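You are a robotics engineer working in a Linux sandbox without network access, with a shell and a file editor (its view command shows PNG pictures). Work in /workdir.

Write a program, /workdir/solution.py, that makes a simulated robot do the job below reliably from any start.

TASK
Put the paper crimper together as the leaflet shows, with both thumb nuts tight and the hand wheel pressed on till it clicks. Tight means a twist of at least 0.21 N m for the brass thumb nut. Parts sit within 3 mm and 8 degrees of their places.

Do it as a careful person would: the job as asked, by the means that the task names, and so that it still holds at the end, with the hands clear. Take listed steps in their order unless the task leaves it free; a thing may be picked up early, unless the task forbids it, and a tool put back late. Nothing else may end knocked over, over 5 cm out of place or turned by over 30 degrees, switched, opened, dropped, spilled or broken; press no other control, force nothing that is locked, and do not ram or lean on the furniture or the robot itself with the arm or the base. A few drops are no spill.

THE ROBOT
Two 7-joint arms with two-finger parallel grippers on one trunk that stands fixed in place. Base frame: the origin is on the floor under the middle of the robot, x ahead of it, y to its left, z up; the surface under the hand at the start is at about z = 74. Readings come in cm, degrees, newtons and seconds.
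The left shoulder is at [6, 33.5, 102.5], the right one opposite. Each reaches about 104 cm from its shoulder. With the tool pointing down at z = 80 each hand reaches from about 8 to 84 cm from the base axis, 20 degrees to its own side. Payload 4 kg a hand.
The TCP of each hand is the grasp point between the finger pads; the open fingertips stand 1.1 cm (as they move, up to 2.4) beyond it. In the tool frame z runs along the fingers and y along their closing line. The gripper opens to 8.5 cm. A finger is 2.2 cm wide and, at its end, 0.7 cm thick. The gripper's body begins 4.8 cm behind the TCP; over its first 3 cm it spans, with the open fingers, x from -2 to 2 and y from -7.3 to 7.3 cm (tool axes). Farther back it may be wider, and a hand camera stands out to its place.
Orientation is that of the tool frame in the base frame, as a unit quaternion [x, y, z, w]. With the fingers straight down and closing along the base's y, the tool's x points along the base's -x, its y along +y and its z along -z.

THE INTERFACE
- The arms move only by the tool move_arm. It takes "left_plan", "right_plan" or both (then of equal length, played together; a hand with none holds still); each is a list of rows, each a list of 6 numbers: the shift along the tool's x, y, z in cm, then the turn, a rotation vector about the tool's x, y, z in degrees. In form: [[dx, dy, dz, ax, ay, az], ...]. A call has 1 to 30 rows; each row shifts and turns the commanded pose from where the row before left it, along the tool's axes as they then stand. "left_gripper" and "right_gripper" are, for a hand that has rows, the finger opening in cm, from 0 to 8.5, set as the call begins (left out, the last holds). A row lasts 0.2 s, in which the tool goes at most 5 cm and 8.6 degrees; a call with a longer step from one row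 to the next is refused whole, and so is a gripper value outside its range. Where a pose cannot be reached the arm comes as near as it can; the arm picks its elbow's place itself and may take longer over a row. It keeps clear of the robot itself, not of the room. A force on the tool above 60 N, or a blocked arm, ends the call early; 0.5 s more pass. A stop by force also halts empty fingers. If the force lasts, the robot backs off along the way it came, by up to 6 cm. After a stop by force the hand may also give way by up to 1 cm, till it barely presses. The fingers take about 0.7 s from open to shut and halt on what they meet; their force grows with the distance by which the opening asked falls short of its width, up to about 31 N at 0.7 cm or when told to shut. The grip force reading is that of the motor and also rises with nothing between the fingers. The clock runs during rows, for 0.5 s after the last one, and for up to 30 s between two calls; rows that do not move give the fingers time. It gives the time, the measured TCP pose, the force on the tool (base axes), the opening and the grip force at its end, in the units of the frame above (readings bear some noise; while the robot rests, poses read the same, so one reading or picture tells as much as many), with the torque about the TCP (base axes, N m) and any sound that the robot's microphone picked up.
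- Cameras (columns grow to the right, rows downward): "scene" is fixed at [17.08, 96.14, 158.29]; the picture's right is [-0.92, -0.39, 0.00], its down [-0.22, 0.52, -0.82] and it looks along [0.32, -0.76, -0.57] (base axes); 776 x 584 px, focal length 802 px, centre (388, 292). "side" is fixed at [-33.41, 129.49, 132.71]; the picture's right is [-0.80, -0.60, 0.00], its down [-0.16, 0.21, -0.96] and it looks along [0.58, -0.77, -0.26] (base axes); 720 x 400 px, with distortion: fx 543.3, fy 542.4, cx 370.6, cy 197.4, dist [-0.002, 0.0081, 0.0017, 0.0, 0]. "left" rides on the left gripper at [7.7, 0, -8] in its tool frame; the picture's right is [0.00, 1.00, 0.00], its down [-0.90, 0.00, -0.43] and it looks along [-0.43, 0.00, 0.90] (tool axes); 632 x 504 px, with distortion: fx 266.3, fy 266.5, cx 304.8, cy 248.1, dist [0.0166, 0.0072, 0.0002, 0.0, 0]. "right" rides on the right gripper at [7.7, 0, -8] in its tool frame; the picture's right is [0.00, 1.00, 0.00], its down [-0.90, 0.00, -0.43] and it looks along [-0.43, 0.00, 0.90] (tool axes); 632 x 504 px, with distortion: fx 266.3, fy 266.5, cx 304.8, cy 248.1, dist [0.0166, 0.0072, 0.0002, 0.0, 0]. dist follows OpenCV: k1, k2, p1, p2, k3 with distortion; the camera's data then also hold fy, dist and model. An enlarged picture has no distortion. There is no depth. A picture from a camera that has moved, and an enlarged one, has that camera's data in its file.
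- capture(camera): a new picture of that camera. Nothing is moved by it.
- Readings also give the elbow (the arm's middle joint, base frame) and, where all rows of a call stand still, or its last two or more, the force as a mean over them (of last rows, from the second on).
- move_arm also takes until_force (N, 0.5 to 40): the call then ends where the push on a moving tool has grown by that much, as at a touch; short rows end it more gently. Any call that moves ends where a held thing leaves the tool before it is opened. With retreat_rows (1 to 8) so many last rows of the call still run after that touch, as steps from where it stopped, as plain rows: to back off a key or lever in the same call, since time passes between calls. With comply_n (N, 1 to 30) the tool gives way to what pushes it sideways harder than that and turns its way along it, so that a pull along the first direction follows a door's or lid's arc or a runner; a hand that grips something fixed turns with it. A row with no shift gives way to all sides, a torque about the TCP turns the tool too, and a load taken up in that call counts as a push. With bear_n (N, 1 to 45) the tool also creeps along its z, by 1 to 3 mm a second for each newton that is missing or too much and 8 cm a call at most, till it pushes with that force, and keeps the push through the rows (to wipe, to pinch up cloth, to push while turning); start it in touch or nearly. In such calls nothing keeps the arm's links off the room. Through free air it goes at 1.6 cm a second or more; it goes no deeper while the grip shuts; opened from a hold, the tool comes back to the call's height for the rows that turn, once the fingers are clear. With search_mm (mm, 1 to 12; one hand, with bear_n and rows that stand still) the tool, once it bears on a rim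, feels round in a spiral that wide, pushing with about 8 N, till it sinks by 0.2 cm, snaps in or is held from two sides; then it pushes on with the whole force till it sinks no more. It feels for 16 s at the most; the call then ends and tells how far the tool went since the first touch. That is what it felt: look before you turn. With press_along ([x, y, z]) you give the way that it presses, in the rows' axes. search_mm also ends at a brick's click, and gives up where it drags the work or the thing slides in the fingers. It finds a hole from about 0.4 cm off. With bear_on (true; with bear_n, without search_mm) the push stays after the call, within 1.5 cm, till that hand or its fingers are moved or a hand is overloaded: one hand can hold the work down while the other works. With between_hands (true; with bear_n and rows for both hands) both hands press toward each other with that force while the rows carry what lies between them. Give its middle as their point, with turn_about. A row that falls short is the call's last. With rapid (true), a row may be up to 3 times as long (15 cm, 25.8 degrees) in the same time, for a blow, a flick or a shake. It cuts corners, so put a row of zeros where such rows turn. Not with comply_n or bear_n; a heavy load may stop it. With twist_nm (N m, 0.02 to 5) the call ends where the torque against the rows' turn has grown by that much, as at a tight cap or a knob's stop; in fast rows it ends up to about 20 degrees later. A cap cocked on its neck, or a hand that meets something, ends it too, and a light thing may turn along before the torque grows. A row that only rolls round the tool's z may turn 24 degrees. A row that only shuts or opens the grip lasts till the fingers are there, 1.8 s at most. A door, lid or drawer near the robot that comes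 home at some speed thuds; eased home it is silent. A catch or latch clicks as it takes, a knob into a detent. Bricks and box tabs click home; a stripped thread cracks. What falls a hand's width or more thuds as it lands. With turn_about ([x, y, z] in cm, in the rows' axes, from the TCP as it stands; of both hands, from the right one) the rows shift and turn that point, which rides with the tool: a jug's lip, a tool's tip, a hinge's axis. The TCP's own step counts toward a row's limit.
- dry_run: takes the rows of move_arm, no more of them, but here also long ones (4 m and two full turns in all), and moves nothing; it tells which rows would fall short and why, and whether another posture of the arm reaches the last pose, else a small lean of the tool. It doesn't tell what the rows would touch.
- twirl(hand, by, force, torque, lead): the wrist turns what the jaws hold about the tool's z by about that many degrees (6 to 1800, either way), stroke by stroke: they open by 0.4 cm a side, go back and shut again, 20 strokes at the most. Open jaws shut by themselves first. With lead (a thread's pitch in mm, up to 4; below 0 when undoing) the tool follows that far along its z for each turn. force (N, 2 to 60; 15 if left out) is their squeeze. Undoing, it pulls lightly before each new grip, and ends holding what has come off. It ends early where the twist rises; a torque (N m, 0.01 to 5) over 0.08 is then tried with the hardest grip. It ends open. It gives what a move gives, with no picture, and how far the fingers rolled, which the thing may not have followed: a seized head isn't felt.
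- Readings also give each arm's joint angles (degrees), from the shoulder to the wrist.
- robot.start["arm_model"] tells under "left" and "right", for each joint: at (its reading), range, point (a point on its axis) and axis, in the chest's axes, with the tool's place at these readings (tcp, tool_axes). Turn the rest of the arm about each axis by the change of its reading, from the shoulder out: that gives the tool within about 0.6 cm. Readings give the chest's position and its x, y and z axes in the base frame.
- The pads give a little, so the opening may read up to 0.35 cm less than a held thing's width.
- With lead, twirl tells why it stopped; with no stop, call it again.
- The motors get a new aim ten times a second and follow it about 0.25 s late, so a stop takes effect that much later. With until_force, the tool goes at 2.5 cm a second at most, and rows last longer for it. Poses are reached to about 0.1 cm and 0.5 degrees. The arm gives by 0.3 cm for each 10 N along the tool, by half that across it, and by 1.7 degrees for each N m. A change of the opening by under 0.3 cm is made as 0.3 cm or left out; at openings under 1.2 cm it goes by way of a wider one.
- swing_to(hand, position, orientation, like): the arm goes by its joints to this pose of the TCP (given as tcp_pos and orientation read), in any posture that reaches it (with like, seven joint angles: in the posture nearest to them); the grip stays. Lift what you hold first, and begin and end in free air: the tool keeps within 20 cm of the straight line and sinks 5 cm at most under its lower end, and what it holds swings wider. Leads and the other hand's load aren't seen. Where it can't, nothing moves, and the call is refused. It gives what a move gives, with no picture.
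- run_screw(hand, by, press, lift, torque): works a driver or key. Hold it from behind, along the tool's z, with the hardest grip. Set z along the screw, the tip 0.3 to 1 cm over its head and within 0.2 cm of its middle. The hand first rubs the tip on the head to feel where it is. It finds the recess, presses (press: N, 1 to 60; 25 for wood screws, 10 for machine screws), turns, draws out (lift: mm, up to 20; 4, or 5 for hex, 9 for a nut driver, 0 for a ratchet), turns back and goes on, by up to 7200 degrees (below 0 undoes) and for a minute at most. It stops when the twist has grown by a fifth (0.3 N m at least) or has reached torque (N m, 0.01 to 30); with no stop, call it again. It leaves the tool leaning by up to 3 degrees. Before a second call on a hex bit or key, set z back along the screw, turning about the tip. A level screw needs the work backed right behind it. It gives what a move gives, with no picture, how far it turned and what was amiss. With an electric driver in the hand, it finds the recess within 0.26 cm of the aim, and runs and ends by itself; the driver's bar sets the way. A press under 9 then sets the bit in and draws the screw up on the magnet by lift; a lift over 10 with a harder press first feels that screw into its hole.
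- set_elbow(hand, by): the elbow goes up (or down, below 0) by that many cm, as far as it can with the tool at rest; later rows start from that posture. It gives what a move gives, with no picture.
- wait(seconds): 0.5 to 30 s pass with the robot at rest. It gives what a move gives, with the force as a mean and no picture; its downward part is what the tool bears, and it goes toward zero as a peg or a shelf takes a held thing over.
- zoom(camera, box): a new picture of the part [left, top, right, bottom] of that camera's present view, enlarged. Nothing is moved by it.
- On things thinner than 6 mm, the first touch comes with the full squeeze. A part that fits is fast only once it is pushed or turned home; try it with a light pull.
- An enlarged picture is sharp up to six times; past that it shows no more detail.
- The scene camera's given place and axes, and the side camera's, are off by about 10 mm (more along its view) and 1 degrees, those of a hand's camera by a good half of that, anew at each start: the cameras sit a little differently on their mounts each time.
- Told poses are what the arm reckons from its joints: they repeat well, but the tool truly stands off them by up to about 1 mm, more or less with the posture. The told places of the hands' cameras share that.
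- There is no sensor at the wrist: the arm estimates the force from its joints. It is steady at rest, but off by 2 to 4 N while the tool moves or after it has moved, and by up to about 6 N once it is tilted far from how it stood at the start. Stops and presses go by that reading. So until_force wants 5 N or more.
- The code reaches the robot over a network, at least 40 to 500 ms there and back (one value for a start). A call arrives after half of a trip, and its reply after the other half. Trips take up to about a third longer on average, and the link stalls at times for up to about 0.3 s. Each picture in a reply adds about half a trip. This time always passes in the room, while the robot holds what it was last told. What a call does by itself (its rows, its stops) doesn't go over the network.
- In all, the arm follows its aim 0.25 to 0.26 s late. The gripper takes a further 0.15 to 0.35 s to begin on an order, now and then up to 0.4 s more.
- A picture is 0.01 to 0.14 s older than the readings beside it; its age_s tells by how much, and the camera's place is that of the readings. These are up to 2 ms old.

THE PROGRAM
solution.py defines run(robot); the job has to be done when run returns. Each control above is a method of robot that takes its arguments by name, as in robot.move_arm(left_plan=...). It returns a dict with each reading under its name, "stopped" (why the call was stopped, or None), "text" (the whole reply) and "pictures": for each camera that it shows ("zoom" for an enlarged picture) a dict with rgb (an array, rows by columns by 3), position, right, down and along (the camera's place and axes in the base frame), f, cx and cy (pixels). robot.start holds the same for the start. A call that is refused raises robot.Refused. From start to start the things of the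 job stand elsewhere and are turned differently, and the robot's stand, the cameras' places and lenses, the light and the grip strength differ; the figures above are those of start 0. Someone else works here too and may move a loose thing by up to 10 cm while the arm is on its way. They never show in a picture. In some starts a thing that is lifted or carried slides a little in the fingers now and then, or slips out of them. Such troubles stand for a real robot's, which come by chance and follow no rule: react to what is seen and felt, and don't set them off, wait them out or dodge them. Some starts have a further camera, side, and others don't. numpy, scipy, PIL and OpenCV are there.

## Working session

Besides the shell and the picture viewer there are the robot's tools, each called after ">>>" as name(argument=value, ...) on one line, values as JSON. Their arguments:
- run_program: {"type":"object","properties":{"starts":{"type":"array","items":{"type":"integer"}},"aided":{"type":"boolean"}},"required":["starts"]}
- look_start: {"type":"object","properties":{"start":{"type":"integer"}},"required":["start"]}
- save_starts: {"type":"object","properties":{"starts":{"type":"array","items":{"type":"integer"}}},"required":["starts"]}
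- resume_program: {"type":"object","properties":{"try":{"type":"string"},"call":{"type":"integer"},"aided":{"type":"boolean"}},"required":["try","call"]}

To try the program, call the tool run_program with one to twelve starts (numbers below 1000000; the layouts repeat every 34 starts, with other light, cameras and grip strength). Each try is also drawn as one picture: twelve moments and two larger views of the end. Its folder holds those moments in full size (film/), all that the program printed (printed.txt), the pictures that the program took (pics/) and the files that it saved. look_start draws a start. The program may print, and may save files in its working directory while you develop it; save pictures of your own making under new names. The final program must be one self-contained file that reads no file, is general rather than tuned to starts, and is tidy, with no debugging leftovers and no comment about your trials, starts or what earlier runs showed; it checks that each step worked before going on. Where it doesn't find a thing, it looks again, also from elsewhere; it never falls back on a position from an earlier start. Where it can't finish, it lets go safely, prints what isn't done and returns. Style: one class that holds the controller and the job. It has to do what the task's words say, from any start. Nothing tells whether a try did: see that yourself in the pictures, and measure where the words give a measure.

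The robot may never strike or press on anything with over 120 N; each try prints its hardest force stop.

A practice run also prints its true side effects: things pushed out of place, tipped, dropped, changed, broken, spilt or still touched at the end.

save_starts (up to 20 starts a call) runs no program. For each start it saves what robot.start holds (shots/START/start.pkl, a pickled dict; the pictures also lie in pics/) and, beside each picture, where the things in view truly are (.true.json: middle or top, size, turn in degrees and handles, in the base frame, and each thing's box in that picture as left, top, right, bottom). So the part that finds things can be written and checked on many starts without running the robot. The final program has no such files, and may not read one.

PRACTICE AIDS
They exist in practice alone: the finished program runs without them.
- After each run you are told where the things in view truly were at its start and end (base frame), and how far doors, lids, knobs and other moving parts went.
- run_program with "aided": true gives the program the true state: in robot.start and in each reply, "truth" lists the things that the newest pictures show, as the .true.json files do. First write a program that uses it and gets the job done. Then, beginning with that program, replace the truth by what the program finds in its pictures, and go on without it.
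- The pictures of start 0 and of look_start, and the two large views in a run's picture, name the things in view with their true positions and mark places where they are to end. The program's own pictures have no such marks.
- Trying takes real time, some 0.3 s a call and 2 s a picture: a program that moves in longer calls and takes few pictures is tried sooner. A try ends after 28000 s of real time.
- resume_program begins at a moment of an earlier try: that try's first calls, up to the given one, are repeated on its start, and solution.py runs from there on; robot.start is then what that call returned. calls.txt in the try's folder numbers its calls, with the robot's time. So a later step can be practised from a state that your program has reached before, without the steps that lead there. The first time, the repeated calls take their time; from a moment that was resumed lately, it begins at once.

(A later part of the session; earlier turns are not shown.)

```bash
cd /workdir; cat src/e_find.py
```

```text
# ---------------------------------------------------------------- finding parts

CELL = 0.4
GRID = np.moveaxis(np.mgrid[-15:15:CELL, -16:16:CELL, -0.8:15:CELL], 0, -1)


def mat_tint(view):
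    """The tint of the mat, which is the bluest of the large areas in a picture."""
    tints = view.tint[::4, ::4].reshape(-1, 3)
    order = np.argsort(tints[:, 0] - tints[:, 1])
    tint = np.median(tints[order[len(order) // 14:len(order) // 6]], axis=0)
    misses = np.abs(tints - tint)[:, :2].max(1)
    return np.median(tints[misses < misses.min() + 0.05], axis=0)


def mat_mask(view, board):
    """Which pixels have the mat behind them."""
    pixels = np.dstack(np.meshgrid(*(np.arange(2, n, 4) for n in PICTURE.size)))
    local = apply(inverse(board), cast(view, pixels.reshape(-1, 2), board[2, 3]))
    inside = (np.abs(local[:, :2] - (4.5, 0)) < (12.8, 34.8)).all(1).reshape(pixels.shape[:2])
    return cv2.resize(inside.astype(np.float32), view.rgb.shape[1::-1])


def likeness(kind, view, glints=True):
    """For each pixel, how likely it is by its colour to show that kind of part."""
    odds = {name: np.exp(-0.5 * (((view.tint - np.float32(view.mat + mean)) / np.float32(spread)) ** 2).sum(2))
            for name, (mean, spread) in TINTS.items()}
    if kind == "wood":
        odds["wood"], odds["table"] = odds["wood"] + odds["table"] * view.on_mat, odds["table"] * (1 - view.on_mat)
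    share = odds[kind] / (sum(odds.values()) + 0.003)
    return np.maximum(share, np.float32(0.6) * (view.rgb[..., :2].min(2) > 235)) if glints and kind in GLINTING else share


def evidence(kind, view, blur):
    """Maps to score outlines on: the products of the picture's gradients at a blur (px), and the part's colour."""
    image = cv2.GaussianBlur(view.smooth, (0, 0), blur)
    gx, gy = (cv2.Sobel(image, cv2.CV_32F, *order, scale=np.hypot(blur, 1.2) / 8) for order in ((1, 0), (0, 1)))
    return Record(edges=np.dstack([dot(gx, gx), dot(gx, gy), dot(gy, gy)]), colour=likeness(kind, view))


def scores(seen, maps, shifts=np.zeros((1, 2))):
    """How well an outline, moved by each of the shifts (px), follows edges and encloses the part's colour."""
    if seen.rim.sum() < 8:
        return np.zeros(len(shifts)), np.zeros(len(shifts))
    pixels = seen.pixels + shifts[:, None]
    xx, xy, yy = np.moveaxis(sample(maps.edges, pixels), -1, 0)
    nx, ny = seen.normals.T
    across = xx * nx * nx + 2 * xy * nx * ny + yy * ny * ny
    clear = np.sqrt(np.maximum(2 * across - xx - yy, 0))
    edge = np.average(clear / (clear + 0.012), axis=1, weights=np.where(seen.rim, 1, 0.6))
    step = (0.3 * seen.scale[:, None] * seen.normals)[seen.rim]
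    colour = sample(maps.colour, pixels[:, seen.rim] - step) - sample(maps.colour, pixels[:, seen.rim] + step)
    return edge, colour.mean(1)


def floor_under(bodies, point):
    """The height of the topmost body at a place."""
    column = np.c_[np.tile(point[:2], (150, 1)), TABLE + np.arange(150) / 10 - 0.05]
    return column[distance(bodies, column) < 0, 2].max(initial=TABLE - 0.05) + 0.05


def landings(spot, eye, ground):
    """The places on the line of sight to a spot that are just above some surface."""
    places, floors = [], []
    for place in np.linspace(spot, spot + (eye - spot) * 11 / (eye - spot)[2], 34):
        floor = floor_under(ground.bodies, place)
        if 0.4 < place[2] - floor < (2.1 if not places else 1.3) and all(abs(floor - other) > 0.8 for other in floors):
            places, floors = places + [place], floors + [floor]
    return places or [spot]


def set_down(form, T, level, eye):
    """The pose moved along the line of sight until the shape's lowest point is on a level."""
    ray = T[:3, 3] - eye
    return pose(ray * (level - apply(T, form.corners)[:, 2].min()) / ray[2]) @ T


def unrest(form, T, ground):
    """By how much a pose sinks into the ground, or lacks its support on some side of its middle."""
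    if ground is None:
        return 0
    points = apply(T, form.corners)
    gaps, away = distance(ground.bodies, points), (points - T[:3, 3])[:, :2]
    hanging = max(gaps[side > -0.3].min() for side in np.c_[away, -away].T)
    return min(max(0, -gaps.min() - 0.1) + max(0, hanging - 0.1), 0.7)


def slopes(place, radius, ground):
    """How a part may lie at a place, flat or tipped over a step: the tilt and the level of its lowest point."""
    if ground is None:
        return [(np.eye(4), TABLE + BOARD)]
    middle = floor_under(ground.bodies, place)
    levels, tilted = [middle], []
    for way in (EX, -EX, EY, -EY):
        probes = (radius + 0.5) * np.array([(0.5, 0), (1, 0), (0.35, 0.5), (0.35, -0.5)]) @ [way, np.cross(EZ, way)]
        ahead, behind = ([floor_under(ground.bodies, place + side * probe) for probe in probes] for side in SIDES)
        low, high = min(ahead), min(max(behind + [middle]), min(ahead) + 3.5)
        if high - low > 0.3:
            levels += [level for level in (low, high) if abs(level - middle) < 1.5 and np.abs(level - np.array(levels)).min() > 0.3]
            steepest = np.degrees(np.arctan(min(high - low + 0.6, 1.2 * radius) / min(radius, 3 + radius / 3)))
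            tilted += [(turn(np.cross(EZ, way), share * steepest), low) for share in (0.35, 0.6, 0.85)]
    return [(np.eye(4), level) for level in levels] + tilted


def stances(kind, place, ground):
    """The attitudes that a part may have at a place: rotation, level of its lowest point, and how odd it is."""
    radius = FORMS[kind].radius
    ways = slopes(place, radius, ground)
    for rank, (rest, period, _) in enumerate(RESTS[kind]):
        for yaw in np.arange(0, period, np.clip(25 / radius, 4, min(12, period / 3 + 4))) - 90:
            for slope, level in ways:
                if rank < 2 or slope[2, 2] == 1:
                    yield slope @ turn(EZ, yaw) @ rest, level, 0.01 * rank + 0.01 * (slope[2, 2] < 1)


def upright_axis(T):
    """The one of a pose's axes, either way round, that points most nearly up."""
    return max(np.r_[T[:3, :3].T, -T[:3, :3].T], key=lambda axis: axis[2])


def settle(kind, T, level, view, ground, reach=0.4):
    """Fit a part that rests on a level: flat if it nearly is, else with its tilt left free."""
    form, eye = FORMS[kind], view.camera[:3, 3]
    if ground is None:
        return fit(form, T, [view], (2, 2, 2, 1, 1, 5), 3 * reach)
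    for width in (reach, 0.15):
        up = upright_axis(T)
        flat = up[2] > np.cos(np.radians(3))
        if flat:
            T = nudged(T, np.r_[0, 0, 0, np.cross(up, EZ)])
        sigmas = (0.6, 0.6, 0.04, 0.3, 0.3, 12) if flat else (0.6, 0.6, 0.15, 6, 6, 12)
        T, agreement = fit(form, set_down(form, T, level, eye), [view], sigmas, width)
    return T, agreement


def merit(kind, T, agreement, view, maps):
    """How sure a fitted pose is: about 1 for a part that is there, and less where little of it is in sight."""
    seen = outline(FORMS[kind], T, view, view.blockers)
    edge, colour = scores(seen, maps)
    return (0.4 * agreement + 0.6 * edge[0] + 0.3 * colour[0]) * min(1, 0.3 + seen.share)


def likeliest(kind, results, views):
    """The best of some poses with their merits. A nut's boss is brass on brass, so it earns too little where it faces the camera."""
    def bonus(T):
        return np.mean([np.clip(2 * T[:3, 2] @ unit(T[:3, 3] - view.camera[:3, 3]), 0, 1) for view in views])

    return max(results, key=lambda result: result[1] + 0.17 * (kind == "nut") * bonus(result[0]))


def locate(kind, view, place, ground, guesses=(), span=None):
    """The best pose for a part that the view shows within a span of a place, and its merit."""
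    form, eye = FORMS[kind], view.camera[:3, 3]
    scale, span = view.f / ((place - eye) @ view.camera[:3, 2]), span or min(0.55 * form.radius, 4.5)
    steps = np.linspace(-span, span, 2 * int(min(span / 0.2, 9)) + 1) * scale
    coarse, fine = evidence(kind, view, 0.55 * (steps[1] - steps[0])), evidence(kind, view, max(0.5, 0.025 * scale))
    shifts, ranked = np.dstack(np.meshgrid(steps, steps)).reshape(-1, 2), []
    for stance, level, oddness in stances(kind, place, ground):
        T = set_down(form, pose(place) @ stance, level, eye)
        seen = outline(form, T, view, most=80)
        score = sum(scores(seen, coarse, shifts)) * min(1, 0.3 + seen.share)
        T[:3, 3] = cast(view, project(view, T[:3, 3]) + shifts[score.argmax()], T[2, 3])[0]
        ranked.append((score.max() - oddness - 0.3 * unrest(form, T, ground), T, level, oddness))
    results = []
    for _, T, level, oddness in sorted(ranked, key=lambda entry: -entry[0])[:12]:
        T, agreement = settle(kind, T, level, view, ground)
        results.append((T, merit(kind, T, agreement, view, fine) - oddness - 0.5 * unrest(form, T, ground)))
    for guess, (rise, tilt, trust) in product(guesses, ((0.08, 1.5, 0.02), (0.25, 5, -0.04))):
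        T, agreement = fit(form, guess, [view], (0.4, 0.4, rise, tilt, tilt, 4), 0.4)
        results.append((T, merit(kind, T, agreement, view, fine) + trust))
    return likeliest(kind, results, [view])


def spots(kind, view, centre, known, count):
    """Places on the table round a centre where the view shows a patch of a part's colour and size, apart from the known bodies."""
    step, radius = 0.3, FORMS[kind].radius
    xs, ys = np.meshgrid(centre[0] + np.arange(-33, 35, step), centre[1] + np.arange(-60, 60, step))
    points = np.dstack([xs, ys, np.full_like(xs, TABLE + 2)])
    pixels = project(view, points)
    share = sample(likeness(kind, view, kind != "nut"), pixels) * ((pixels > 0) & (pixels < PICTURE.size)).all(2)
    share[share > 0.05] *= ~hidden(known, points[share > 0.05], view.camera[:3, 3])
    for _ in range(count):
        near, far = (cv2.GaussianBlur(share, (0, 0), width * radius / step) for width in (0.4, 1.0))
        best = np.unravel_index((near - far).argmax(), near.shape)
        if near[best] - far[best] < 0.1:
            return
        yield points[best]
        share[np.linalg.norm(points - points[best], axis=2) < radius + 0.3] = 0


def carve(kind, views, centre, known):
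    """For a grid of points round a centre: how surely all the views that show a point have the part's colour there."""
    points = apply(centre, GRID)
    shares = np.array([sample(likeness(kind, view), project(view, points)) for view in views])
    live, solid = (shares > 0.3).sum(0) >= 2, np.zeros(GRID.shape[:3])
    if live.any():
        covered = np.array([hidden(view.blockers, points[live], view.camera[:3, 3]) for view in views])
        solid[live] = np.maximum(shares[:, live], covered).min(0) * (covered.sum(0) < 2) * (distance(known, points[live]) > 0.2)
    return solid


def heaps(kind, solid):
    """The middles of the part-sized heaps in a carved grid, leaving out those at its edge."""
    solid, radius = solid.copy(), FORMS[kind].radius
    for _ in range(4):
        peak = np.unravel_index(gaussian_filter(solid, 0.35 * radius / CELL).argmax(), solid.shape)
        near = np.linalg.norm(GRID - GRID[peak], axis=3) < 1.3 * radius
        if solid[near].sum() < 25:
            return
        middle = np.average(GRID[near], axis=0, weights=solid[near])
        solid[near] = 0
        if (np.abs(middle[:2]) < PLATE + 2 + radius / 4).all():
            yield middle


def locate_freely(kind, views, centre, known, solid, middle):
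    """The best pose, in any attitude, for the part that makes a heap in a carved grid, and its merit."""
    form = FORMS[kind]
    turned = Rotation.random(12000, random_state=0).as_matrix()
    inner = 0.8 * form.skin[::len(form.skin) // 40] @ turned.transpose(0, 2, 1)
    places = middle + np.array(list(product((-1, 0, 1), repeat=3))) * min(0.2 * form.radius, 0.8)
    filling = np.array([map_coordinates(solid, ((inner + place - GRID[0, 0, 0]) / CELL).T, order=0).mean(0) for place in places])
    coarse, fine = ([evidence(kind, view, blur) for view in views] for blur in (3, 0.7))
    shifts, ranked = np.array(list(product(range(-12, 13, 4), repeat=2))), []
    for k in np.argsort(-filling.max(0))[:int(3000 / form.radius)]:
        T = centre @ pose(places[filling[:, k].argmax()], turned[k])
        ranked.append((sum(sum(scores(outline(form, T, view, view.blockers, 80), maps, shifts)).max()
                           for view, maps in zip(views, coarse)), T))

    def refine(T):
        for reach in (0.7, 0.25):
            T, agreement = fit(form, T, views, (1, 1, 1, 15, 15, 15), reach)
        sunk = max(0, -distance(known, apply(T, form.skin)).min() - 0.15)
        return T, np.sort([merit(kind, T, agreement, *pair) for pair in zip(views, fine)])[1:].mean() - 0.5 * sunk

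    results = [refine(T) for _, T in sorted(ranked, key=lambda entry: -entry[0])[:25]]
    random, flips = np.random.default_rng(0), [np.eye(4)] + [turn(axis, 180) for axis in np.eye(3)]
    for spread, flip in product((0, 0.5, 0.3, 0.1, 0, 0.5, 0.3, 0.1, 0.3, 0), flips):
        jolt = random.normal(0, spread, 6) / np.repeat([1, form.radius], 3)
        results.append(refine(nudged(likeliest(kind, results, views)[0], jolt) @ flip))
    return likeliest(kind, results, views)


def hand_eye(sightings, correction, frame):
    """The camera's correction and the frame's pose that fit the sightings (told camera pose, frame as seen from it)."""
    def misfit(x):
        C, F = nudged(correction, x[:6]), nudged(frame, x[6:])
        return np.concatenate([offset(told @ C @ seen, F) / np.repeat([0.06, 0.003], 3) for told, seen in sightings]
                              + [offset(np.eye(4), C) / [0.5, 0.5, 1, 0.015, 0.015, 0.015],
                                 [(F[2, 3] - TABLE - BOARD) / 0.15, F[0, 2] / 0.001, F[1, 2] / 0.001]])

    x = least_squares(misfit, np.zeros(12), loss="soft_l1", f_scale=2).x
    return nudged(correction, x[:6]), nudged(frame, x[6:])
```

```bash
cd /workdir; sed -n 1,420p src/f_job.py
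```

```text
# ---------------------------------------------------------------- the job

PLAY, RELEASE, APPROACH, HOVER = 0.45, 0.22, 4.5, 0.8
PITCH, TWIST, LEAST_TWIST = 1.0, 0.33, 0.27
SEATED, GIVE = 0.6, 0.07
REST = {"left": pointing_down((42, 52, 99), 0), "right": pointing_down((42, -52, 99), 0)}
SURE = dict(frame=0.7, wood=0.8, purple=0.78, teal=0.78, bridge=0.85, wheel=0.85, bearing=0.68, nut=0.85)
LOOKOUTS = [("right", (5, -22), 0), ("left", (5, 22), 0), ("left", (-12, 12), -50), ("right", (-12, -12), 50),
            ("right", (10, -34), -60), ("left", (10, 34), 60), ("left", (14, 4), -70), ("right", (14, -4), 70),
            ("right", (-24, -30), 0), ("left", (-24, 30), 0), ("left", (-26, 0), 0)]


class Crimper:
    """Controls the robot and puts the paper crimper together."""

    def __init__(self, robot):
        self.robot, self.state = robot, robot.start
        self.troubles = (RuntimeError, ValueError, robot.Refused)
        self.aim = {hand: self.tool(hand) for hand in SHOULDER}
        self.correction = {hand: np.eye(4) for hand in SHOULDER}
        self.mat, self.parked, self.heard = {}, set(), ""
        self.frame = self.board = self.held = None
        self.lookouts = LOOKOUTS
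        self.parts, self.filled, self.decoys, self.hunches = [], [], [], []
        self.mishaps, self.shortfalls = [], []

    # ------------------------------------------------------------ readings and the model of the scene

    def tool(self, hand):
        return pose(self.state[hand + "_tcp_pos"], Rotation.from_quat(self.state[hand + "_orientation"]).as_matrix())

    def width(self, hand):
        return float(np.clip(round(self.state[hand + "_grip_width"], 1), 0, 8.5))

    def holding(self):
        return -0.55 < self.state[self.held.hand + "_grip_width"] - self.held.width < self.held.slack

    def missing(self, kind):
        return COUNTS[kind] - sum(part.kind == kind for part in self.parts + self.filled)

    def vacant(self, seats):
        return [seat for seat in seats if all(seat.name != other.name for other in self.filled)]

    def forget(self, part):
        self.parts = [other for other in self.parts if other is not part]

    def misleads(self, T):
        """How often what was seen at a place has proved wrong."""
        return sum(gap(T, decoy)[0] < 1.5 for decoy in self.decoys)

    def over_frame(self, T, margin=0.0):
        return (np.abs(apply(inverse(self.frame), T[:3, 3])[:2]) < PLATE + margin).all()

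    def things(self, without=None):
        """The shapes in the scene, with their poses."""
        things = [(FORMS["table"], np.eye(4))]
        if self.frame is not None:
            things += [(FORMS["board"], self.board), (FORMS["frame"], self.frame), (FORMS["leaflet"], self.board @ LEAFLET)]
        things += [(FORMS[seat.kind], self.frame @ seat.T) for seat in self.filled]
        return things + [(FORMS[part.kind], part.T) for part in self.parts if part is not without]

    def world(self, without=None, near=None):
        """What the hands must keep clear of, or the part of it that is near a place."""
        things = self.things(without)
        planes = [planes for form, T in things for planes in placed(form, T)]
        points = np.concatenate([apply(T, form.skin) for form, T in things])
        if near is not None:
            planes = [body for body in planes if (body @ np.r_[near, 1]).max() < 19]
            points = points[np.linalg.norm(points - near, axis=1) < 19]
        return Record(bodies=hull(planes), points=points)

    def hand_with_load(self, hand):
        shape = gripper(self.width(hand), PLAY)
        if self.held is None or self.held.hand != hand:
            return shape
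        form, T = FORMS[self.held.kind], self.held.T
        return Record(points=np.r_[shape.points, apply(T, form.skin[::3])],
                      bodies=hull([solid.planes for solid in shape.solids] + placed(form, T)))

    # ------------------------------------------------------------ moving

    def note(self, reply):
        """Take in the readings of a call, and tell whether it ran to its end."""
        self.state = reply
        self.heard += str(reply.get("heard", ""))
        return not reply["stopped"] and not any("out of reach" in name for name in reply)

    def send(self, hand, rows, opening=None, **options):
        if opening is not None:
            options[hand + "_gripper"] = float(np.clip(opening, 0, 8.5))
        self.parked.discard(hand)
        return all(self.note(self.robot.move_arm(**{hand + "_plan": rows[first:first + 30]}, **options))
                   for first in range(0, len(rows), 30))

    def play(self, hand, poses, **options):
        """Lead the tool through poses. Rows count from the commanded pose, which is tracked with the readings' help."""
        ran = self.send(hand, rows_through([self.aim[hand], *poses], 3 if self.held else 4.8), **options)
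        trust = 0.4 if ran and "bear_n" not in options and gap(poses[-1], self.tool(hand))[0] < 0.35 else 1
        self.aim[hand] = nudged(poses[-1], trust * offset(poses[-1], self.tool(hand)))
        if self.held and self.held.hand == hand and not self.holding():
            raise RuntimeError(f"the {self.held.kind} has left the fingers")
        return ran

    def grip(self, hand, opening):
        self.send(hand, [[0.0] * 6] * 3, opening)

    def reach(self, hand, goal):
        """Go to a pose nearby, and correct until the readings agree."""
        for _ in range(3):
            self.play(hand, [goal])
            miss, angle = gap(self.tool(hand), goal)
            if miss < 0.1 and angle < 0.4:
                break

    def press(self, hand, way, force, **options):
        """Bear along a direction with a force."""
        along = self.tool(hand)[:3, :3].T @ way
        self.play(hand, [self.aim[hand]] * 6, bear_n=force, press_along=along.tolist(), **options)

    def route(self, hand, goal):
        """The lowest way up, across and down to a pose that leaves room round the hand and its load."""
        start, world, body = self.tool(hand), self.world(), self.hand_with_load(hand)
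        roll = posture(hand, start, self.state[hand + "_elbow"])[1]
        spin = posture(hand, goal)[1] - roll + bearing_of(hand, goal) - bearing_of(hand, start)
        for height in max(start[2, 3], goal[2, 3]) + np.arange(0, 21, 2):
            A, B = (shift(z=height - T[2, 3]) @ T for T in (start, goal))
            across = np.array([eased(hand, T) for T in [A] + between(A, B, spin)])
            if clearance(body, across, world).min() > 1.5:
                break
        rise, fall = ([eased(hand, T) for T in between(*leg)] if gap(*leg)[0] > 0.1 else [] for leg in ((start, A), (B, goal)))
        return (rise + list(across[1:]) + fall)[:-1] + [within_reach(hand, goal)]

    def raise_elbow(self, hand):
        sag = elbow_sag(hand, self.tool(hand), self.state[hand + "_elbow"])
        if sag > 1:
            self.note(self.robot.set_elbow(hand=hand, by=float(sag)))

    def unwind(self, hand):
        """Bring an arm whose joints are running out of range back to an easy posture, high over its place of rest."""
        goal = shift(z=5) @ REST[hand]
        self.play(hand, [within_reach(hand, shift(z=max(goal[2, 3] - self.aim[hand][2, 3], 0)) @ self.aim[hand])])
        self.play(hand, self.route(hand, shift(z=max(self.tool(hand)[2, 3], 88) - goal[2, 3]) @ goal) + [goal])
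        if self.tool(hand)[2, 3] < 94:
            raise RuntimeError(f"the {hand} arm can't get clear")
        self.note(self.robot.swing_to(hand=hand, position=goal[:3, 3].tolist(), like=easy_joints(hand, goal),
                                      orientation=Rotation.from_matrix(goal[:3, :3]).as_quat().tolist()))
        self.aim[hand] = self.tool(hand)

    def follow(self, hand, goal, opening=None):
        """Go to a pose through free air."""
        if opening and clearance(gripper(opening), self.tool(hand)[None], self.world())[0] < 0.3:
            self.back_out(hand)
        if opening is not None and self.state[hand + "_joint angles"][1] < FLIPPED:
            self.unwind(hand)
        self.raise_elbow(hand)
        if not self.play(hand, self.route(hand, goal), opening=opening) and not self.state["stopped"]:
            if gap(self.tool(hand), goal)[0] > 2:
                self.unwind(hand)
                self.play(hand, self.route(hand, goal), opening=opening)
        if self.state["stopped"] or gap(self.tool(hand), goal)[0] > 2:
            self.shortfalls.append((hand, wrist_of(goal)))
            raise RuntimeError(f"the {hand} arm fell short on its way")
        self.raise_elbow(hand)

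    def park(self, hand):
        if hand not in self.parked:
            self.follow(hand, REST[hand])
            self.parked.add(hand)

    def travel(self, hand, goal, opening=None):
        """Go to a pose with the other hand out of the way."""
        self.park(OTHER[hand])
        self.follow(hand, goal, opening)

    def back_out(self, hand, opening=None):
        """Open the fingers, if asked to, and draw them straight back."""
        if opening is not None:
            self.held = None
            self.grip(hand, opening)
        self.play(hand, [within_reach(hand, self.aim[hand] @ shift(z=-step)) for step in (0.5, 1.5, 3, APPROACH)])

    # ------------------------------------------------------------ seeing

    def look(self, hand, place, radius, without=None):
        """An enlarged picture of what lies within a radius of a place, and what is known to block it."""
        camera = self.tool(hand) @ MOUNT @ self.correction[hand]
        local = apply(inverse(camera), place)
        size = PICTURE.size * np.clip(2 * radius / max(local[2], 1) * PICTURE.f / PICTURE.size[1], 0.2, 1)
        corner = np.clip(local[:2] / max(local[2], 1) * PICTURE.f + PICTURE.centre - size / 2, 0, PICTURE.size - size)
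        reply = self.robot.zoom(camera=hand, box=[int(v) for v in (*corner, *(corner + size))])
        view = make_view(reply["pictures"]["zoom"], self.correction[hand])
        view.mat = self.mat.setdefault(hand, mat_tint(view))
        view.hand = placed(gripper(self.width(hand)).in_sight, self.tool(hand), 0.1)
        view.on_mat = 0 if self.board is None else mat_mask(view, self.board)
        self.block(view, without)
        return view

    def block(self, view, without=None, frame=True):
        things = [(form, T) for form, T in self.things(without)[2:] if frame or form is not FORMS["frame"]]
        view.blockers = hull(view.hand + [planes for form, T in things for planes in placed(form, T, -0.03)])

    def look_from(self, hand, place, distance, turned, radius, lean=(0, 0, 0)):
        """Look down on a place as well as the arm can, the camera turned by so much from the side far from the shoulder."""
        heading = np.degrees(np.arctan2(*(place - SHOULDER[hand])[1::-1])) * (turned != 0) + turned
        with suppress(*self.troubles):
            self.travel(hand, viewpoint(hand, place, distance, heading, lean), 8.5)
        return self.look(hand, place, radius)

    def sight_frame(self, hand):
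        """Search for the frame from high up."""
        places = [(62, 0), (58, 18), (58, -18), (74, 0), (44, 0)] if self.frame is None else [self.frame[:2, 3]] * 2
        for attempt, place in enumerate(places):
            self.mat.pop(hand, None)
            view = self.look_from(hand, np.r_[place, TABLE + 1], 45 - 3 * attempt, 0, 24)
            self.block(view, frame=False)
            for spot in spots("frame", view, place, hull(view.hand), 2):
                T, sureness = locate("frame", view, spot, None)
                if sureness > SURE["frame"]:
                    return view, T
        raise RuntimeError("the frame is not in sight")

    def measure_frame(self, hand, guess, distance, turned, lean):
        """Look at the whole frame, which is within a few cm of the guess. Gives the view, and its pose or None."""
        view, fits = self.look_from(hand, guess[:3, 3] + 3 * EZ, distance, turned, 15, lean * EY), []
        self.block(view, frame=False)
        for dx, dy in ((0, 0), (1, 1), (1, -1), (-1, 1), (-1, -1)):
            T = fit(FORMS["frame"], shift(dx, dy) @ guess, [view], (2, 2, 2, 1, 1, 2), 1.5)[0]
            fits.append(fit(FORMS["frame"], T, [view], (2, 2, 2, 1, 1, 2), 0.4))
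        T, agreement = max(fits, key=lambda result: result[1])
        return view, T if agreement > 0.65 else None

    def calibrate(self, hand):
        """Find the frame, and from views of it from several sides how the hand's camera truly sits."""
        view, frame = self.sight_frame(hand)
        sightings = [(view.told, inverse(view.camera) @ frame)]
        self.correction[hand], frame = hand_eye(sightings, self.correction[hand], frame)
        for standpoint in ((30, -80, 0), (26, 1, -0.3), (30, 80, 0), (33, 40, -0.15), (33, -40, -0.15)):
            view, T = self.measure_frame(hand, frame, *standpoint)
            if T is not None:
                sightings.append((view.told, inverse(view.camera) @ T))
                self.correction[hand], frame = hand_eye(sightings, self.correction[hand], frame)
            if len(sightings) == 4:
                self.frame = self.board = frame if self.frame is None else nudged(frame, offset(frame, self.frame) / 2)
                return
        raise RuntimeError("the frame can't be measured")

    def frame_in(self, view):
        """The frame's pose as a close view shows it."""
        self.block(view, frame=False)
        frame, agreement = fit(FORMS["frame"], self.frame, [view], (0.15, 0.15, 0.1, 0.15, 0.15, 0.25), 0.35)
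        self.block(view)
        return frame if agreement > 0.5 else self.frame

    def admit(self, kind, T, sureness):
        """Note a find where nothing else is known to be: as a part if it is sure enough, else as a hunch."""
        if all(gap(T, other)[0] > 1.5 for _, other in self.things()[4:]):
            (self.parts if sureness > SURE[kind] else self.hunches).append(Record(kind=kind, T=T, seat=None, sureness=sureness))

    def survey(self, hand, place, turned, distance=42, caution=0.1):
        """Look down on a place near the frame, and note the parts there that aren't known yet."""
        view = self.look_from(hand, apply(self.board, (*place, 0)), distance, turned, 0.52 * distance)
        for kind in filter(self.missing, COUNTS):
            known = [(form, T) for form, T in self.things() if form is FORMS[kind] or (kind == "bridge" and form is FORMS["frame"])]
            masked = hull(view.hand + [planes for form, T in known for planes in placed(form, T, 0.5)])
            for spot in spots(kind, view, self.board[:2, 3], masked, self.missing(kind) + 2):
                if self.missing(kind):
                    guesses, ground = [self.board @ HOLDERS[kind]] if kind in HOLDERS else [], self.world(near=spot)
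                    T, sureness = likeliest(kind, [locate(kind, view, place, ground, guesses)
                                                   for place in landings(spot, view.camera[:3, 3], ground)], [view])
                    # Shadows in the frame pass for parts easily, and so do places that have misled before.
                    sureness -= 0.2 * self.over_frame(T, 1.5) + 0.1 * self.misleads(T)
                    self.admit(kind, T, sureness - caution)
                    self.block(view)

    def search(self, kinds):
        """Look from one place after another until no part of these kinds is missing; at first only clear finds count."""
        self.hunches = []
        for caution, lookout in product((0.1, 0), self.lookouts):
            if any(self.missing(kind) for kind in kinds):
                self.survey(*lookout, caution=caution)

    def follow_hunches(self, kind):
        """While no loose part of a kind is known, take a closer look at the places where one seemed most likely."""
        hunches = sorted((hunch for hunch in self.hunches if hunch.kind == kind), key=lambda hunch: -hunch.sureness)
        for _ in range(4):
            if hunches and all(part.kind != kind for part in self.parts):
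                self.decoys.append(hunches[0].T)
                self.search_round(kind, hunches[0].T)
                hunches = [hunch for hunch in hunches if gap(hunch.T, hunches[0].T)[0] > 6]

    def search_round(self, kind, T):
        """Look from three sides for parts that lie near a pose, in any attitude."""
        centre, inward = shift(*(T - self.frame)[:2, 3]) @ self.frame, (T - self.frame)[1, 3] / 70
        left, right = (np.clip(lean + inward, -0.65, 0.65) * EX for lean in (-0.5, 0.5))
        views = [self.look_from(hand, centre[:3, 3] + 4 * EZ, 30, turned, 17, lean) for hand, turned, lean in (
            ("left", 1, left), ("left" if inward >= 0 else "right", 0, (-0.5 if T[0, 3] > 46 else 0.3) * EY), ("right", 1, right))]
        known = self.world(near=centre[:3, 3]).bodies
        solid = carve(kind, views, centre, known)
        for middle in heaps(kind, solid):
            if self.missing(kind):
                self.admit(kind, *locate_freely(kind, views, centre, known, solid, middle))

    def look_again(self, hand, part):
        """Measure a loose part from close by; it is forgotten if it isn't there any more."""
        form, place = FORMS[part.kind], part.T[:3, 3]
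        view = self.look(hand, place, form.radius + 2.5, part)
        T, sureness = locate(part.kind, view, place, self.world(part, place), [part.T], 1.2)
        if sureness < SURE[part.kind] - 0.1:
            self.forget(part)
            self.decoys.append(part.T)
            return False
        part.T = min(T @ SYMMETRIES[part.kind], key=lambda same: gap(same, part.T)[1])
        return True

    def inspect(self, hand, seat):
        """Find a part on the line into its seat. Gives the seat's pose, how far the part is short of it, and how sure that is."""
        form, results = FORMS[seat.kind], []
        view = self.look(hand, apply(self.frame, seat.T[:3, 3]), form.radius + 4)
        maps, blockers = evidence(seat.kind, view, 1.0), view.blockers
        view.hand = view.hand + placed(form, self.frame @ seat.T, 0.3)
        frame = self.frame_in(view)
        view.blockers, home, way = blockers, frame @ seat.T, frame[:3, :3] @ seat.way
        sigmas, yaws = np.r_[0.07 + 0.3 * np.abs(seat.way), 1, 1, 1], (0,)
        if seat.kind == "nut":
            sigmas[5], yaws = 10, (0, 10, 20)
        for short, yaw in product(np.arange(0, seat.entry + 0.3, 0.35), yaws):
            T, agreement = fit(form, pose(short * way) @ home @ turn(EZ, yaw), [view], sigmas, 0.25)
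            results.append((merit(seat.kind, T, agreement, view, maps) - 0.02 * short, (T - home)[:3, 3] @ way))
        sureness, short = max(results)
        return home, short, sureness

    # ------------------------------------------------------------ choosing how to hold and move a part

    @staticmethod
    def easiest(tools, costs, shape, world, sweep):
        """Of a few tool poses, the cheapest that leaves room for the hand, also backed out and along a sweep."""
        best, order = (np.inf, None), np.argsort(costs)[:np.isfinite(costs).sum()]
        for index in [*order[:3], *order[3::len(order) // 10 + 1]]:
            if costs[index] >= best[0]:
                break
            T = tools[index]
            room = clearance(shape, T[None], world)[0]
            if room > 0.1:
                way = [T @ shift(z=-step) for step in (1.5, 3)] + [pose(share * sweep[index]) @ T for share in (0.3, 0.65, 1)]
                room = min(room, clearance(shape, np.array(way), world).min())
                if room > 0.1:
                    best = min(best, (costs[index] + (max(0.45 - room, 0) / 0.3) ** 2, index))
        return best

    def wariness(self, hand, tools):
        """A cost for tool poses that are like those at which something went wrong, or near those that this arm didn't get to."""
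        unlike = [((tools - T)[..., :3, 3] ** 2).sum(-1) + 4 * ((tools - T)[..., :3, :3] ** 2).sum((-1, -2)) for T in self.mishaps]
        apart = [np.linalg.norm(wrist_of(tools) - wrist, axis=-1) for arm, wrist in self.shortfalls if arm == hand]
        return sum(3 * np.exp(-square) for square in unlike) + sum(12 * np.exp(-(length / 15) ** 2) for length in apart)

    def plan(self, part, goals, limit):
        """The cheapest hand and grasp, below a limit, to take a part to one of the goals, or None."""
        options, choices, best, seat = grasps(part.kind), [], None, goals[0].seat
        targets, sweeps, extra = (np.array([getattr(goal, name) for goal in goals]) for name in ("T", "sweep", "cost"))
        picks, puts = part.T @ SYMMETRIES[part.kind][:, None] @ options.poses, targets[:, None] @ options.poses
        raised, lifts = puts.copy(), np.tile(2.5 * EZ, (len(picks), 1))
        raised[..., :3, 3] += sweeps[:, None]
        for hand in ["right"] if seat and seat.kind == "wheel" else SHOULDER:
            pick_costs = np.maximum(strain(hand, picks), strain(hand, picks @ shift(z=-APPROACH))) + self.wariness(hand, picks)
            put_costs = np.maximum(strain(hand, puts), strain(hand, raised))
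            if seat and seat.kind == "nut":
                span, roll, _ = posture(hand, raised)
                put_costs = np.where((puts[..., 2, 2] < -0.9999) & (span < REACH + 2.5),
                                     np.abs(roll) / 200 + (np.maximum(span - 68, 0) / 3) ** 2, np.inf)
            put_costs = put_costs + extra[:, None] + self.wariness(hand, puts)
            bounds = options.costs + pick_costs.min(0) + put_costs.min(0) + 0.15 * (hand in self.parked)
            choices += [(bounds[j], hand, j, pick_costs[:, j], put_costs[:, j]) for j in np.flatnonzero(bounds < limit)]
        here, there = self.world(part, part.T[:3, 3]), self.world(part, targets[:, :3, 3].mean(0))
        for bound, hand, j, pick_costs, put_costs in sorted(choices, key=lambda choice: choice[0]):
            if bound >= limit:
                break
            width = options.widths[j]
            pick_cost, i = self.easiest(picks[:, j], pick_costs, gripper(width, PLAY), here, lifts)
            if i is None:
                continue
            put_cost, k = self.easiest(puts[:, j], put_costs, gripper(width, RELEASE), there, sweeps)
            cost = bound + pick_cost - pick_costs.min() + put_cost - put_costs.min()
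            if cost < limit:
                limit, best = cost, Record(part=part, hand=hand, width=width, goal=goals[k], cost=cost, play=PLAY, slack=0.3,
                                           grasp=options.poses[j], pick=SYMMETRIES[part.kind][i] @ options.poses[j])
        return best

    def plan_rescue(self, part, limit):
        """The cheapest way, below a limit, just to get hold of a part: also askew, by its very top or with little play. Or None."""
        options, skin, world, best = grasps(part.kind, True), FORMS[part.kind].skin, self.world(part, part.T[:3, 3]), None
        random, n = np.random.default_rng(len(self.decoys)), 100000
        j, skew = random.integers(len(options.poses), size=n), random.normal(0, 0.25, (n, 3)) * random.random((n, 1))
        slides, skews = np.tile(np.eye(4), (2, n, 1, 1))
        slides[:, 0, 3], slides[:, 2, 3] = random.normal(0, 0.25, n), -random.exponential(0.25, n)
        skews[:, :3, :3] = Rotation.from_rotvec(skew).as_matrix()
        skews[:, :3, 3] = 1.6 * (EZ - skews[:, :3, 2])
        holds = options.poses[j] @ slides
        picks = random.choice(SYMMETRIES[part.kind], n) @ holds @ skews
        tools = part.T @ picks
        strains = np.array([np.maximum(strain(hand, tools), strain(hand, tools @ shift(z=-APPROACH))) + self.wariness(hand, tools)
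                            for hand in SHOULDER])
        costs = options.costs[j] + strains.min(0) + (skew[:, ::2] ** 2).sum(1) / 0.04 - 2 * slides[:, 2, 3]
        for k in np.argsort(costs):
            if costs[k] >= limit:
                break
            width, (x, y, z) = options.widths[j[k]], apply(inverse(holds[k]), skin).T
            bite = fingertip(width) - z[(np.abs(x) < 0.55) & (np.abs(y) > width / 2 - 0.1)].min(initial=9) - abs(skew[k, 0]) * width / 2
            local = apply(inverse(picks[k]), skin)
            stray = np.abs(local[(np.abs(local[:, 0]) < 1.2) & (local[:, 2] < fingertip(width)), 1]).max(initial=width / 2) - width / 2
            for margin, penalty in ((PLAY, 0), (RELEASE, 1.5)) if bite > 0.25 else ():
                play, cost = round(stray + margin, 1), costs[k] + penalty + (0.5 / bite) ** 2
                if cost < limit and distance(world.bodies, apply(tools[k], gripper(width, play).points)).min() > 0.1:
                    cost = self.easiest(tools[k:k + 1], np.array([cost]), gripper(width, play), world, [2.5 * EZ])[0]
                    if cost < limit and distance(gripper(min(width + 2 * play, 8.5)).bodies, local).min() > 0.1:
                        limit, best = cost, Record(part=part, hand=list(SHOULDER)[strains[:, k].argmin()], width=width, goal=None,
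                                                   cost=cost, play=play, slack=2 * play, grasp=holds[k], pick=picks[k])
        return best
```

```bash
cd /workdir; sed -n 420,760p src/f_job.py
```

```text
    def seat_goals(self, seats):
        return [Record(T=self.frame @ seat.T @ same, sweep=self.frame[:3, :3] @ seat.way * (seat.entry + HOVER), cost=0,
                       seat=seat, symmetry=same) for seat in seats for same in SYMMETRIES[seat.kind]]

    def free_spot(self, part=None):
        """The place on the table before the board that is farthest from other parts."""
        others = [other.T[:3, 3] for other in self.parts if other is not part] + [np.zeros(3)]
        return max(apply(self.board, [(-18, y, 0) for y in (0, -5, 5, -10, 10)]),
                   key=lambda spot: min(np.linalg.norm(others - spot, axis=1).min(), 11))

    def turning_goals(self, part):
        """Poses for setting a part down on the table nearer to the right way up."""
        spot, goals = self.free_spot(part), []
        for rest, _, regrasps in RESTS[part.kind]:
            if regrasps < nearest_rest(part.kind, part.T)[1]:
                angles = [7.5] + [15] * (regrasps == 0) + [60, 67.5, 75] * (part.kind == "bridge")
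                tips = [(EX, 0)] + [(axis, side * angle) for axis in (EX, EY) for side in SIDES for angle in angles]
                for (axis, angle), yaw in product(tips, range(0, 360, 45)):
                    T = pose(spot) @ turn(EZ, yaw) @ turn(axis, angle) @ rest
                    corners = apply(T, FORMS[part.kind].corners)
                    if np.ptp(corners[:, 0]) < 13:
                        goals.append(Record(T=shift(z=TABLE - corners[:, 2].min()) @ T, sweep=3 * EZ, seat=None,
                                            cost=3 * regrasps + min(0.1 * abs(angle), 1 + 0.04 * abs(angle))))
        return goals

    def choose(self, seats):
        """The next move: a part straight to a seat, else turned over on the table, else out into the open or out of the way."""
        loose = [part for part in self.parts if part.kind == seats[0].kind]
        strays = [part for part in self.parts if part.kind != seats[0].kind and self.over_frame(part.T)]
        fallen = [part for part in loose if self.over_frame(part.T, 1)]
        neighbours = [other for other in self.parts if other.kind != seats[0].kind and any(
            gap(other.T, part.T)[0] < FORMS[other.kind].radius + FORMS[part.kind].radius + 2 for part in loose)]
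        for parts, aim in [(strays, "rescue"), *product((fallen, loose), ("seat", "turn", "rescue")), (neighbours, "rescue")]:
            best = None
            for part in parts:
                limit = best.cost if best else 14 if aim == "seat" else 20
                if aim == "rescue":
                    best = self.plan_rescue(part, limit) or best
                else:
                    goals = self.seat_goals([part.seat] if part.seat else seats) if aim == "seat" else self.turning_goals(part)
                    best = goals and self.plan(part, goals, limit) or best
            if best:
                return best
        self.decoys += [part.T for part in loose]
        self.parts = []
        raise RuntimeError(f"no {seats[0].name} is found within reach")

    # ------------------------------------------------------------ handling a part

    def pick(self, move):
        """Take a part as planned, unless it turns out to lie otherwise."""
        hand, part, planned, opening = move.hand, move.part, move.part.T, move.width + 2 * move.play
        self.travel(hand, part.T @ move.pick @ shift(z=-APPROACH), opening)
        if not self.look_again(hand, part):
            return
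        if gap(planned, part.T)[0] > 1 or gap(planned, part.T)[1] > 15:
            self.decoys.append(planned)
            if self.misleads(planned) > 1:
                self.forget(part)
                self.search_round(part.kind, planned)
            return
        tool = within_reach(hand, part.T @ move.pick, reach=REACH + 0.3)
        if clearance(gripper(move.width, move.play), tool[None], self.world(part, tool[:3, 3]))[0] < 0.02:
            return
        self.reach(hand, within_reach(hand, tool @ shift(z=-3), reach=REACH + 0.3))
        if self.play(hand, [tool @ shift(z=-step) for step in (2, 1, 0.5, 0.25, 0)], until_force=10):
            self.grip(hand, 0)
            self.held = Record(hand=hand, kind=part.kind, width=move.width, slack=move.slack, T=inverse(move.grasp))
        if self.held is None or not self.holding():
            self.mishaps.append(tool)
            self.decoys.append(part.T)
            self.back_out(hand, opening)
            raise RuntimeError(f"the fingers missed the {part.kind}")
        self.forget(part)
        self.shortfalls = []

    def lift(self, hand):
        self.play(hand, [within_reach(hand, shift(z=step) @ self.aim[hand]) for step in (0.3, 0.8, 1.6, 2.8)])

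    def measure_held(self):
        """Measure how the part sits between the fingers. Gives the view, with the part among what blocks it."""
        held, tool = self.held, self.tool(self.held.hand)
        form, pads = FORMS[held.kind], shift(z=fingertip(held.width) - 0.6)
        view = self.look(held.hand, apply(tool, held.T[:3, 3]), form.radius + 4)
        maps = evidence(held.kind, view, 1.0)
        expected = len(outline(form, tool @ held.T, view, view.blockers).points) + 1

        def attempt(slide, sigmas, reach, doubt):
            T, agreement = fit(form, tool @ pads @ slide @ inverse(pads) @ held.T, [view], sigmas, reach, tool[:3, :3])
            seen = outline(form, T, view, view.blockers)
            edge, colour = scores(seen, maps)
            return (0.4 * agreement + 0.6 * edge[0] + 0.15 * colour[0] - 0.45) * min(len(seen.points) / expected, 1) ** 0.5 - doubt, T

        results = [attempt(np.eye(4), (0.1, 0.1, 0.06, 0.3, 0.4, 0.3), 0.3, 0)]
        for slides in (product((0, -0.5, 0.5), (0, 0.5), (0, -10, 10)), product((0, -1, 1), (-0.7, 0, 1, 1.7, 2.4), (0, -20, 20))):
            results += [attempt(shift(x, 0, z) @ turn(EY, angle), (0.5, 0.1, 0.5, 0.5, 8, 0.5), 0.5, 0.04) for x, z, angle in slides]
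            score, T = max(results, key=lambda result: result[0])
            if score > 0.22:
                break
        held.T = inverse(tool) @ T
        view.hand = view.hand + placed(form, T, 0.1)
        return view

    def line_up(self, goal):
        """Measure the frame and the held part in one picture. Gives the tool's pose with the part in its seat."""
        seat = self.frame_in(self.measure_held()) @ goal.seat.T
        homes = seat @ SYMMETRIES[self.held.kind] @ inverse(self.held.T)
        return min(homes, key=lambda home: gap(home, self.tool(self.held.hand))[1])

    def insert(self, goal):
        """Slide the held part into its seat, feeling for the way in if it catches."""
        hand, seat, way = self.held.hand, goal.seat, unit(goal.sweep)
        self.travel(hand, within_reach(hand, pose(goal.sweep) @ goal.T @ inverse(self.held.T)))
        for attempt in range(3):
            home = self.line_up(goal)
            if clearance(gripper(self.held.width), home[None], self.world(near=home[:3, 3]))[0] < 0:
                break

            def path(depths):
                return [within_reach(hand, pose(way * depth) @ home, reach=REACH + 0.3) for depth in depths]

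            def short():
                return (self.tool(hand) - home)[:3, 3] @ way - seat.rest

            self.reach(hand, path([seat.entry + 0.4])[0])
            depths = np.r_[np.arange(seat.entry + 0.2, max(seat.entry - 0.65, seat.rest + 0.35), -0.15),
                           np.arange(seat.entry - 1, seat.rest + 0.5, -0.5), seat.rest + np.array([0.3, 0.15, 0, -0.15])]
            for _ in range(2):
                if short() > 0.25:
                    self.play(hand, path(depths[depths < short() + seat.rest]), until_force=10)
            if short() > 0.25:
                self.press(hand, -way, 10, search_mm=2 + attempt)
            home = self.line_up(goal)
            if short() < 0.35 and gap(self.tool(hand), home)[0] < 0.5 + seat.rest and gap(self.tool(hand), home)[1] < 5:
                return
            self.play(hand, [pose(way * rise) @ self.tool(hand) for rise in (0.3, max(seat.entry + HOVER - seat.rest - short(), 0.5))])
        self.mishaps.append(goal.T @ inverse(self.held.T))
        raise RuntimeError(f"the {seat.name} won't go in")

    def screw_down(self, hand, seat):
        """Run a nut that sits on its stud down onto the bridge, and tighten it."""
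        self.held, twist = None, TWIST
        self.grip(hand, 3.5)
        for _ in range(9):
            home, short, sureness = self.inspect(hand, seat)
            if sureness < SURE["nut"] - 0.1:
                break
            place = home[:3, 3] + (np.clip(short, 0, seat.rest) + fingertip(2.7) - 0.45) * EZ
            self.reach(hand, within_reach(hand, pointing_down(place, attitude(self.tool(hand))[0]), place - 2.2 * EZ, REACH + 0.3))
            if self.twirl(hand, 900, torque=twist):
                if self.inspect(hand, seat)[1] < 0.25:
                    return
                self.twirl(hand, -360)
                self.grip(hand, 3.5)
            elif short < 0.15:
                twist = max(twist - 0.03, LEAST_TWIST)
        self.back_out(hand)
        raise RuntimeError(f"the {seat.name} won't tighten")

    def twirl(self, hand, degrees, **options):
        """Turn a nut, and tell whether it has taken the torque asked for."""
        self.note(self.robot.twirl(hand=hand, by=degrees, lead=PITCH * np.sign(degrees), **options))
        self.aim[hand] = self.tool(hand)
        return "torque asked" in (self.state["stopped"] or "")

    def clicked(self):
        return "snap" in self.heard or "click" in self.heard

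    def squeeze(self, force, idle):
        """Step both hands along the rollers, so that each comes nearer to pushing toward the other with a force."""
        plans = {}
        for hand, way in (("right", self.frame[:3, 1]), ("left", -self.frame[:3, 1])):
            push = way @ (idle[hand] - self.state[hand + "_wrist_force"])
            step = np.clip(GIVE * (force - push), -0.6, 0.35) * way @ self.tool(hand)[:3, :3]
            plans[hand + "_plan"] = [[*step.tolist(), 0.0, 0.0, 0.0], [0.0] * 6, [0.0] * 6]
        self.note(self.robot.move_arm(**plans))
        self.aim = {hand: self.tool(hand) for hand in SHOULDER}

    def press_home(self):
        """Push the wheel along its shaft till it clicks, the left fingertips pushing back on the far bearing block."""
        way, tip = self.frame[:3, 1], apply(self.frame, (0, 9.35, 7.9))
        backing = within_reach("left", pointing_down(tip, 90, -0.35 * EX) @ shift(1.1, 0, -fingertip(0)), tip, 71)
        self.follow("left", pose(2.5 * way) @ backing, 0)
        self.play("left", [pose(step * way) @ backing for step in (1.5, 0.8, 0.4, 0.2, 0)], until_force=7)
        idle = {hand: np.array(self.state[hand + "_wrist_force"]) for hand in SHOULDER}
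        for force in np.r_[3, 3, 6:37:3]:
            if not self.clicked():
                self.squeeze(force, idle)
        for force in (20, 14, 8, 3, 0, 0):
            self.squeeze(force, idle)
        self.play("left", [pose(step * way) @ self.tool("left") for step in (1, 4)])
        self.park("left")
        if not self.clicked():
            raise RuntimeError("the hand wheel didn't click")

    def lowered(self, tools):
        """Tool poses let down until the held part meets the table, or the fingers nearly do; and how high the part is then."""
        corners = apply(self.held.T, FORMS[self.held.kind].corners)
        part, hand = ((tools[:, 2, :3] @ points.T).min(1) for points in (corners, gripper(self.held.width, PLAY).points))
        tools = tools.copy()
        tools[:, 2, 3] = TABLE - np.minimum(part, hand - 0.15)
        return tools, tools[:, 2, 3] + part - TABLE

    def set_aside(self, tool):
        """Set the held part down on the table with the tool in that pose, and note where it has come to lie."""
        held = self.held
        self.travel(held.hand, shift(z=3) @ tool)
        self.measure_held()
        home = self.lowered(self.tool(held.hand)[None])[0][0]
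        self.play(held.hand, [shift(z=z) @ home for z in (1.5, 1, 0.7, 0.5, 0.35, 0.2, 0.1, 0, -0.1)], until_force=7)
        self.back_out(held.hand, held.width + 2 * PLAY)
        self.parts.append(Record(kind=held.kind, T=home @ held.T, seat=None))
        self.look_again(held.hand, self.parts[-1])

    def put_down(self):
        """Set the held part down on the table as gently and as well as the hold on it allows."""
        self.measure_held()
        held, spot, leans = self.held, self.free_spot(), np.arange(-0.9, 1, 0.1)
        tools = np.array([pointing_down(spot, heading, (x, y, 0)) for heading, x, y in product(range(0, 360, 30), leans, leans)])
        tools[:, :3, 3] -= tools[:, :3, :3] @ held.T[:3, 3]
        tools, fall = self.lowered(tools)
        tilt, regrasps = nearest_rest(held.kind, tools @ held.T)
        depth = np.ptp(tools[:, 0, :3] @ apply(held.T, FORMS[held.kind].corners).T, axis=1)
        costs = strain(held.hand, tools) + self.wariness(held.hand, tools) + 3 * fall + 0.2 * tilt + 2 * regrasps + 20 * (depth > 13)
        index = self.easiest(tools, costs, gripper(held.width, PLAY), self.world(near=spot), np.tile(3 * EZ, (len(tools), 1)))[1]
        if index is None:
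            raise RuntimeError(f"there is no room for the {held.kind}")
        self.set_aside(tools[index])

    def move_part(self, seats):
        """Bring one part into one of the seats, or a step nearer to that."""
        self.search([seats[0].kind])
        self.follow_hunches(seats[0].kind)
        move = self.choose(seats)
        self.pick(move)
        if self.held is None:
            return
        if move.goal is None or move.goal.seat is None:
            self.lift(move.hand)
            return self.put_down() if move.goal is None else self.set_aside(move.goal.T @ move.grasp)
        hand, seat = move.hand, move.goal.seat
        if not (move.part.seat and seat.rest):
            self.lift(hand)
            self.insert(move.goal)
        if seat.kind == "nut":
            self.screw_down(hand, seat)
        if seat.kind == "wheel":
            self.press_home()
        self.back_out(hand, max(move.width + 2 * RELEASE, self.width(hand)))
        _, short, sureness = self.inspect(hand, seat)
        if (short > 0.3 or sureness < SEATED) and not (seat.kind == "wheel" and self.clicked()):
            raise RuntimeError(f"the {seat.name} doesn't sit in its place")
        self.filled.append(seat)

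    # ------------------------------------------------------------ mishaps

    def let_go(self):
        """Put down what is still held, or leave it where it sits in the frame, and draw the hands back."""
        held, self.held = self.held, self.held if self.held and self.holding() else None
        if held:
            part = Record(kind=held.kind, T=self.tool(held.hand) @ held.T)
            place = apply(inverse(self.board), part.T[:3, 3])
            self.lookouts = [(hand, place[:2], turned, 32) for hand, turned in ((held.hand, 0), (OTHER[held.hand], 1))] + LOOKOUTS
            if self.held is None:
                self.back_out(held.hand)
            elif any(seat.kind == held.kind and gap(part.T, self.frame @ seat.T)[0] < seat.entry - 0.3 for step in STEPS for seat in step):
                self.back_out(held.hand, held.width + 2 * RELEASE)
            else:
                self.put_down()

    def recover(self, seats):
        """After a mishap: look afresh at the frame, at the seats of this step and at the loose parts."""
        hands = np.array([self.tool(hand)[:2, 3] for hand in SHOULDER])
        self.parts = [part for part in self.parts if not self.over_frame(part.T, 1)
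                      and np.linalg.norm(hands - part.T[:2, 3], axis=1).min() > FORMS[part.kind].radius + 10]
        self.let_go()
        for seat in self.vacant(seats):
            hand = "left" if seat.T[1, 3] > 0 else "right"
            frame = self.measure_frame(hand, self.frame, 26, 1, -0.3)[1]
            if frame is not None and (gap(frame, self.frame)[0] > 0.3 or gap(frame, self.frame)[1] > 1):
                self.frame = frame
            home, short, sureness = self.inspect(hand, seat)
            if seat.kind == "wheel" and self.clicked() or sureness > SURE[seat.kind] and short < 0.25 and not seat.rest:
                self.filled.append(seat)
            elif sureness > SURE[seat.kind]:
                self.parts.append(Record(kind=seat.kind, T=pose(short * self.frame[:3, :3] @ seat.way) @ home, seat=seat))
        if self.missing(seats[0].kind):
            self.search_round(seats[0].kind, self.frame)
        self.search(COUNTS)

    # ------------------------------------------------------------ the job as a whole

    def fit_parts(self, seats):
        """Fill the seats of one step of the leaflet, and tell whether that worked."""
        self.heard, setbacks = "", []
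        for _ in range(12 * len(seats)):
            try:
                if setbacks:
                    self.recover(seats)
                if not self.vacant(seats):
                    break
                self.move_part(self.vacant(seats))
                setbacks = []
            except self.troubles as trouble:
                print("Looking again, because", trouble)
                setbacks.append(str(trouble))
                if setbacks.count(str(trouble)) > 5:
                    break
        return not self.vacant(seats)

    def prepare(self):
        for hand, place, turned in LOOKOUTS[:2]:
            self.calibrate(hand)
            self.survey(hand, place, turned)
        self.search(COUNTS)

    def persist(self, action, *arguments):
        """Try an action up to three times, and tell whether it went through."""
        for _ in range(3):
            try:
                action(*arguments)
                return True
            except self.troubles as trouble:
                print("Trying again, because", trouble)
        return False

    def run(self):
        if self.persist(self.prepare):
            for seats in STEPS:
                if not self.fit_parts(seats):
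                    self.persist(self.let_go)
                    break
        for hand in SHOULDER:
            self.persist(self.park, hand)
        undone = [seat.name for seats in STEPS for seat in self.vacant(seats)]
        print("Not fitted: " + ", ".join(undone) if undone else "The crimper is put together.")


def run(robot):
    Crimper(robot).run()
```

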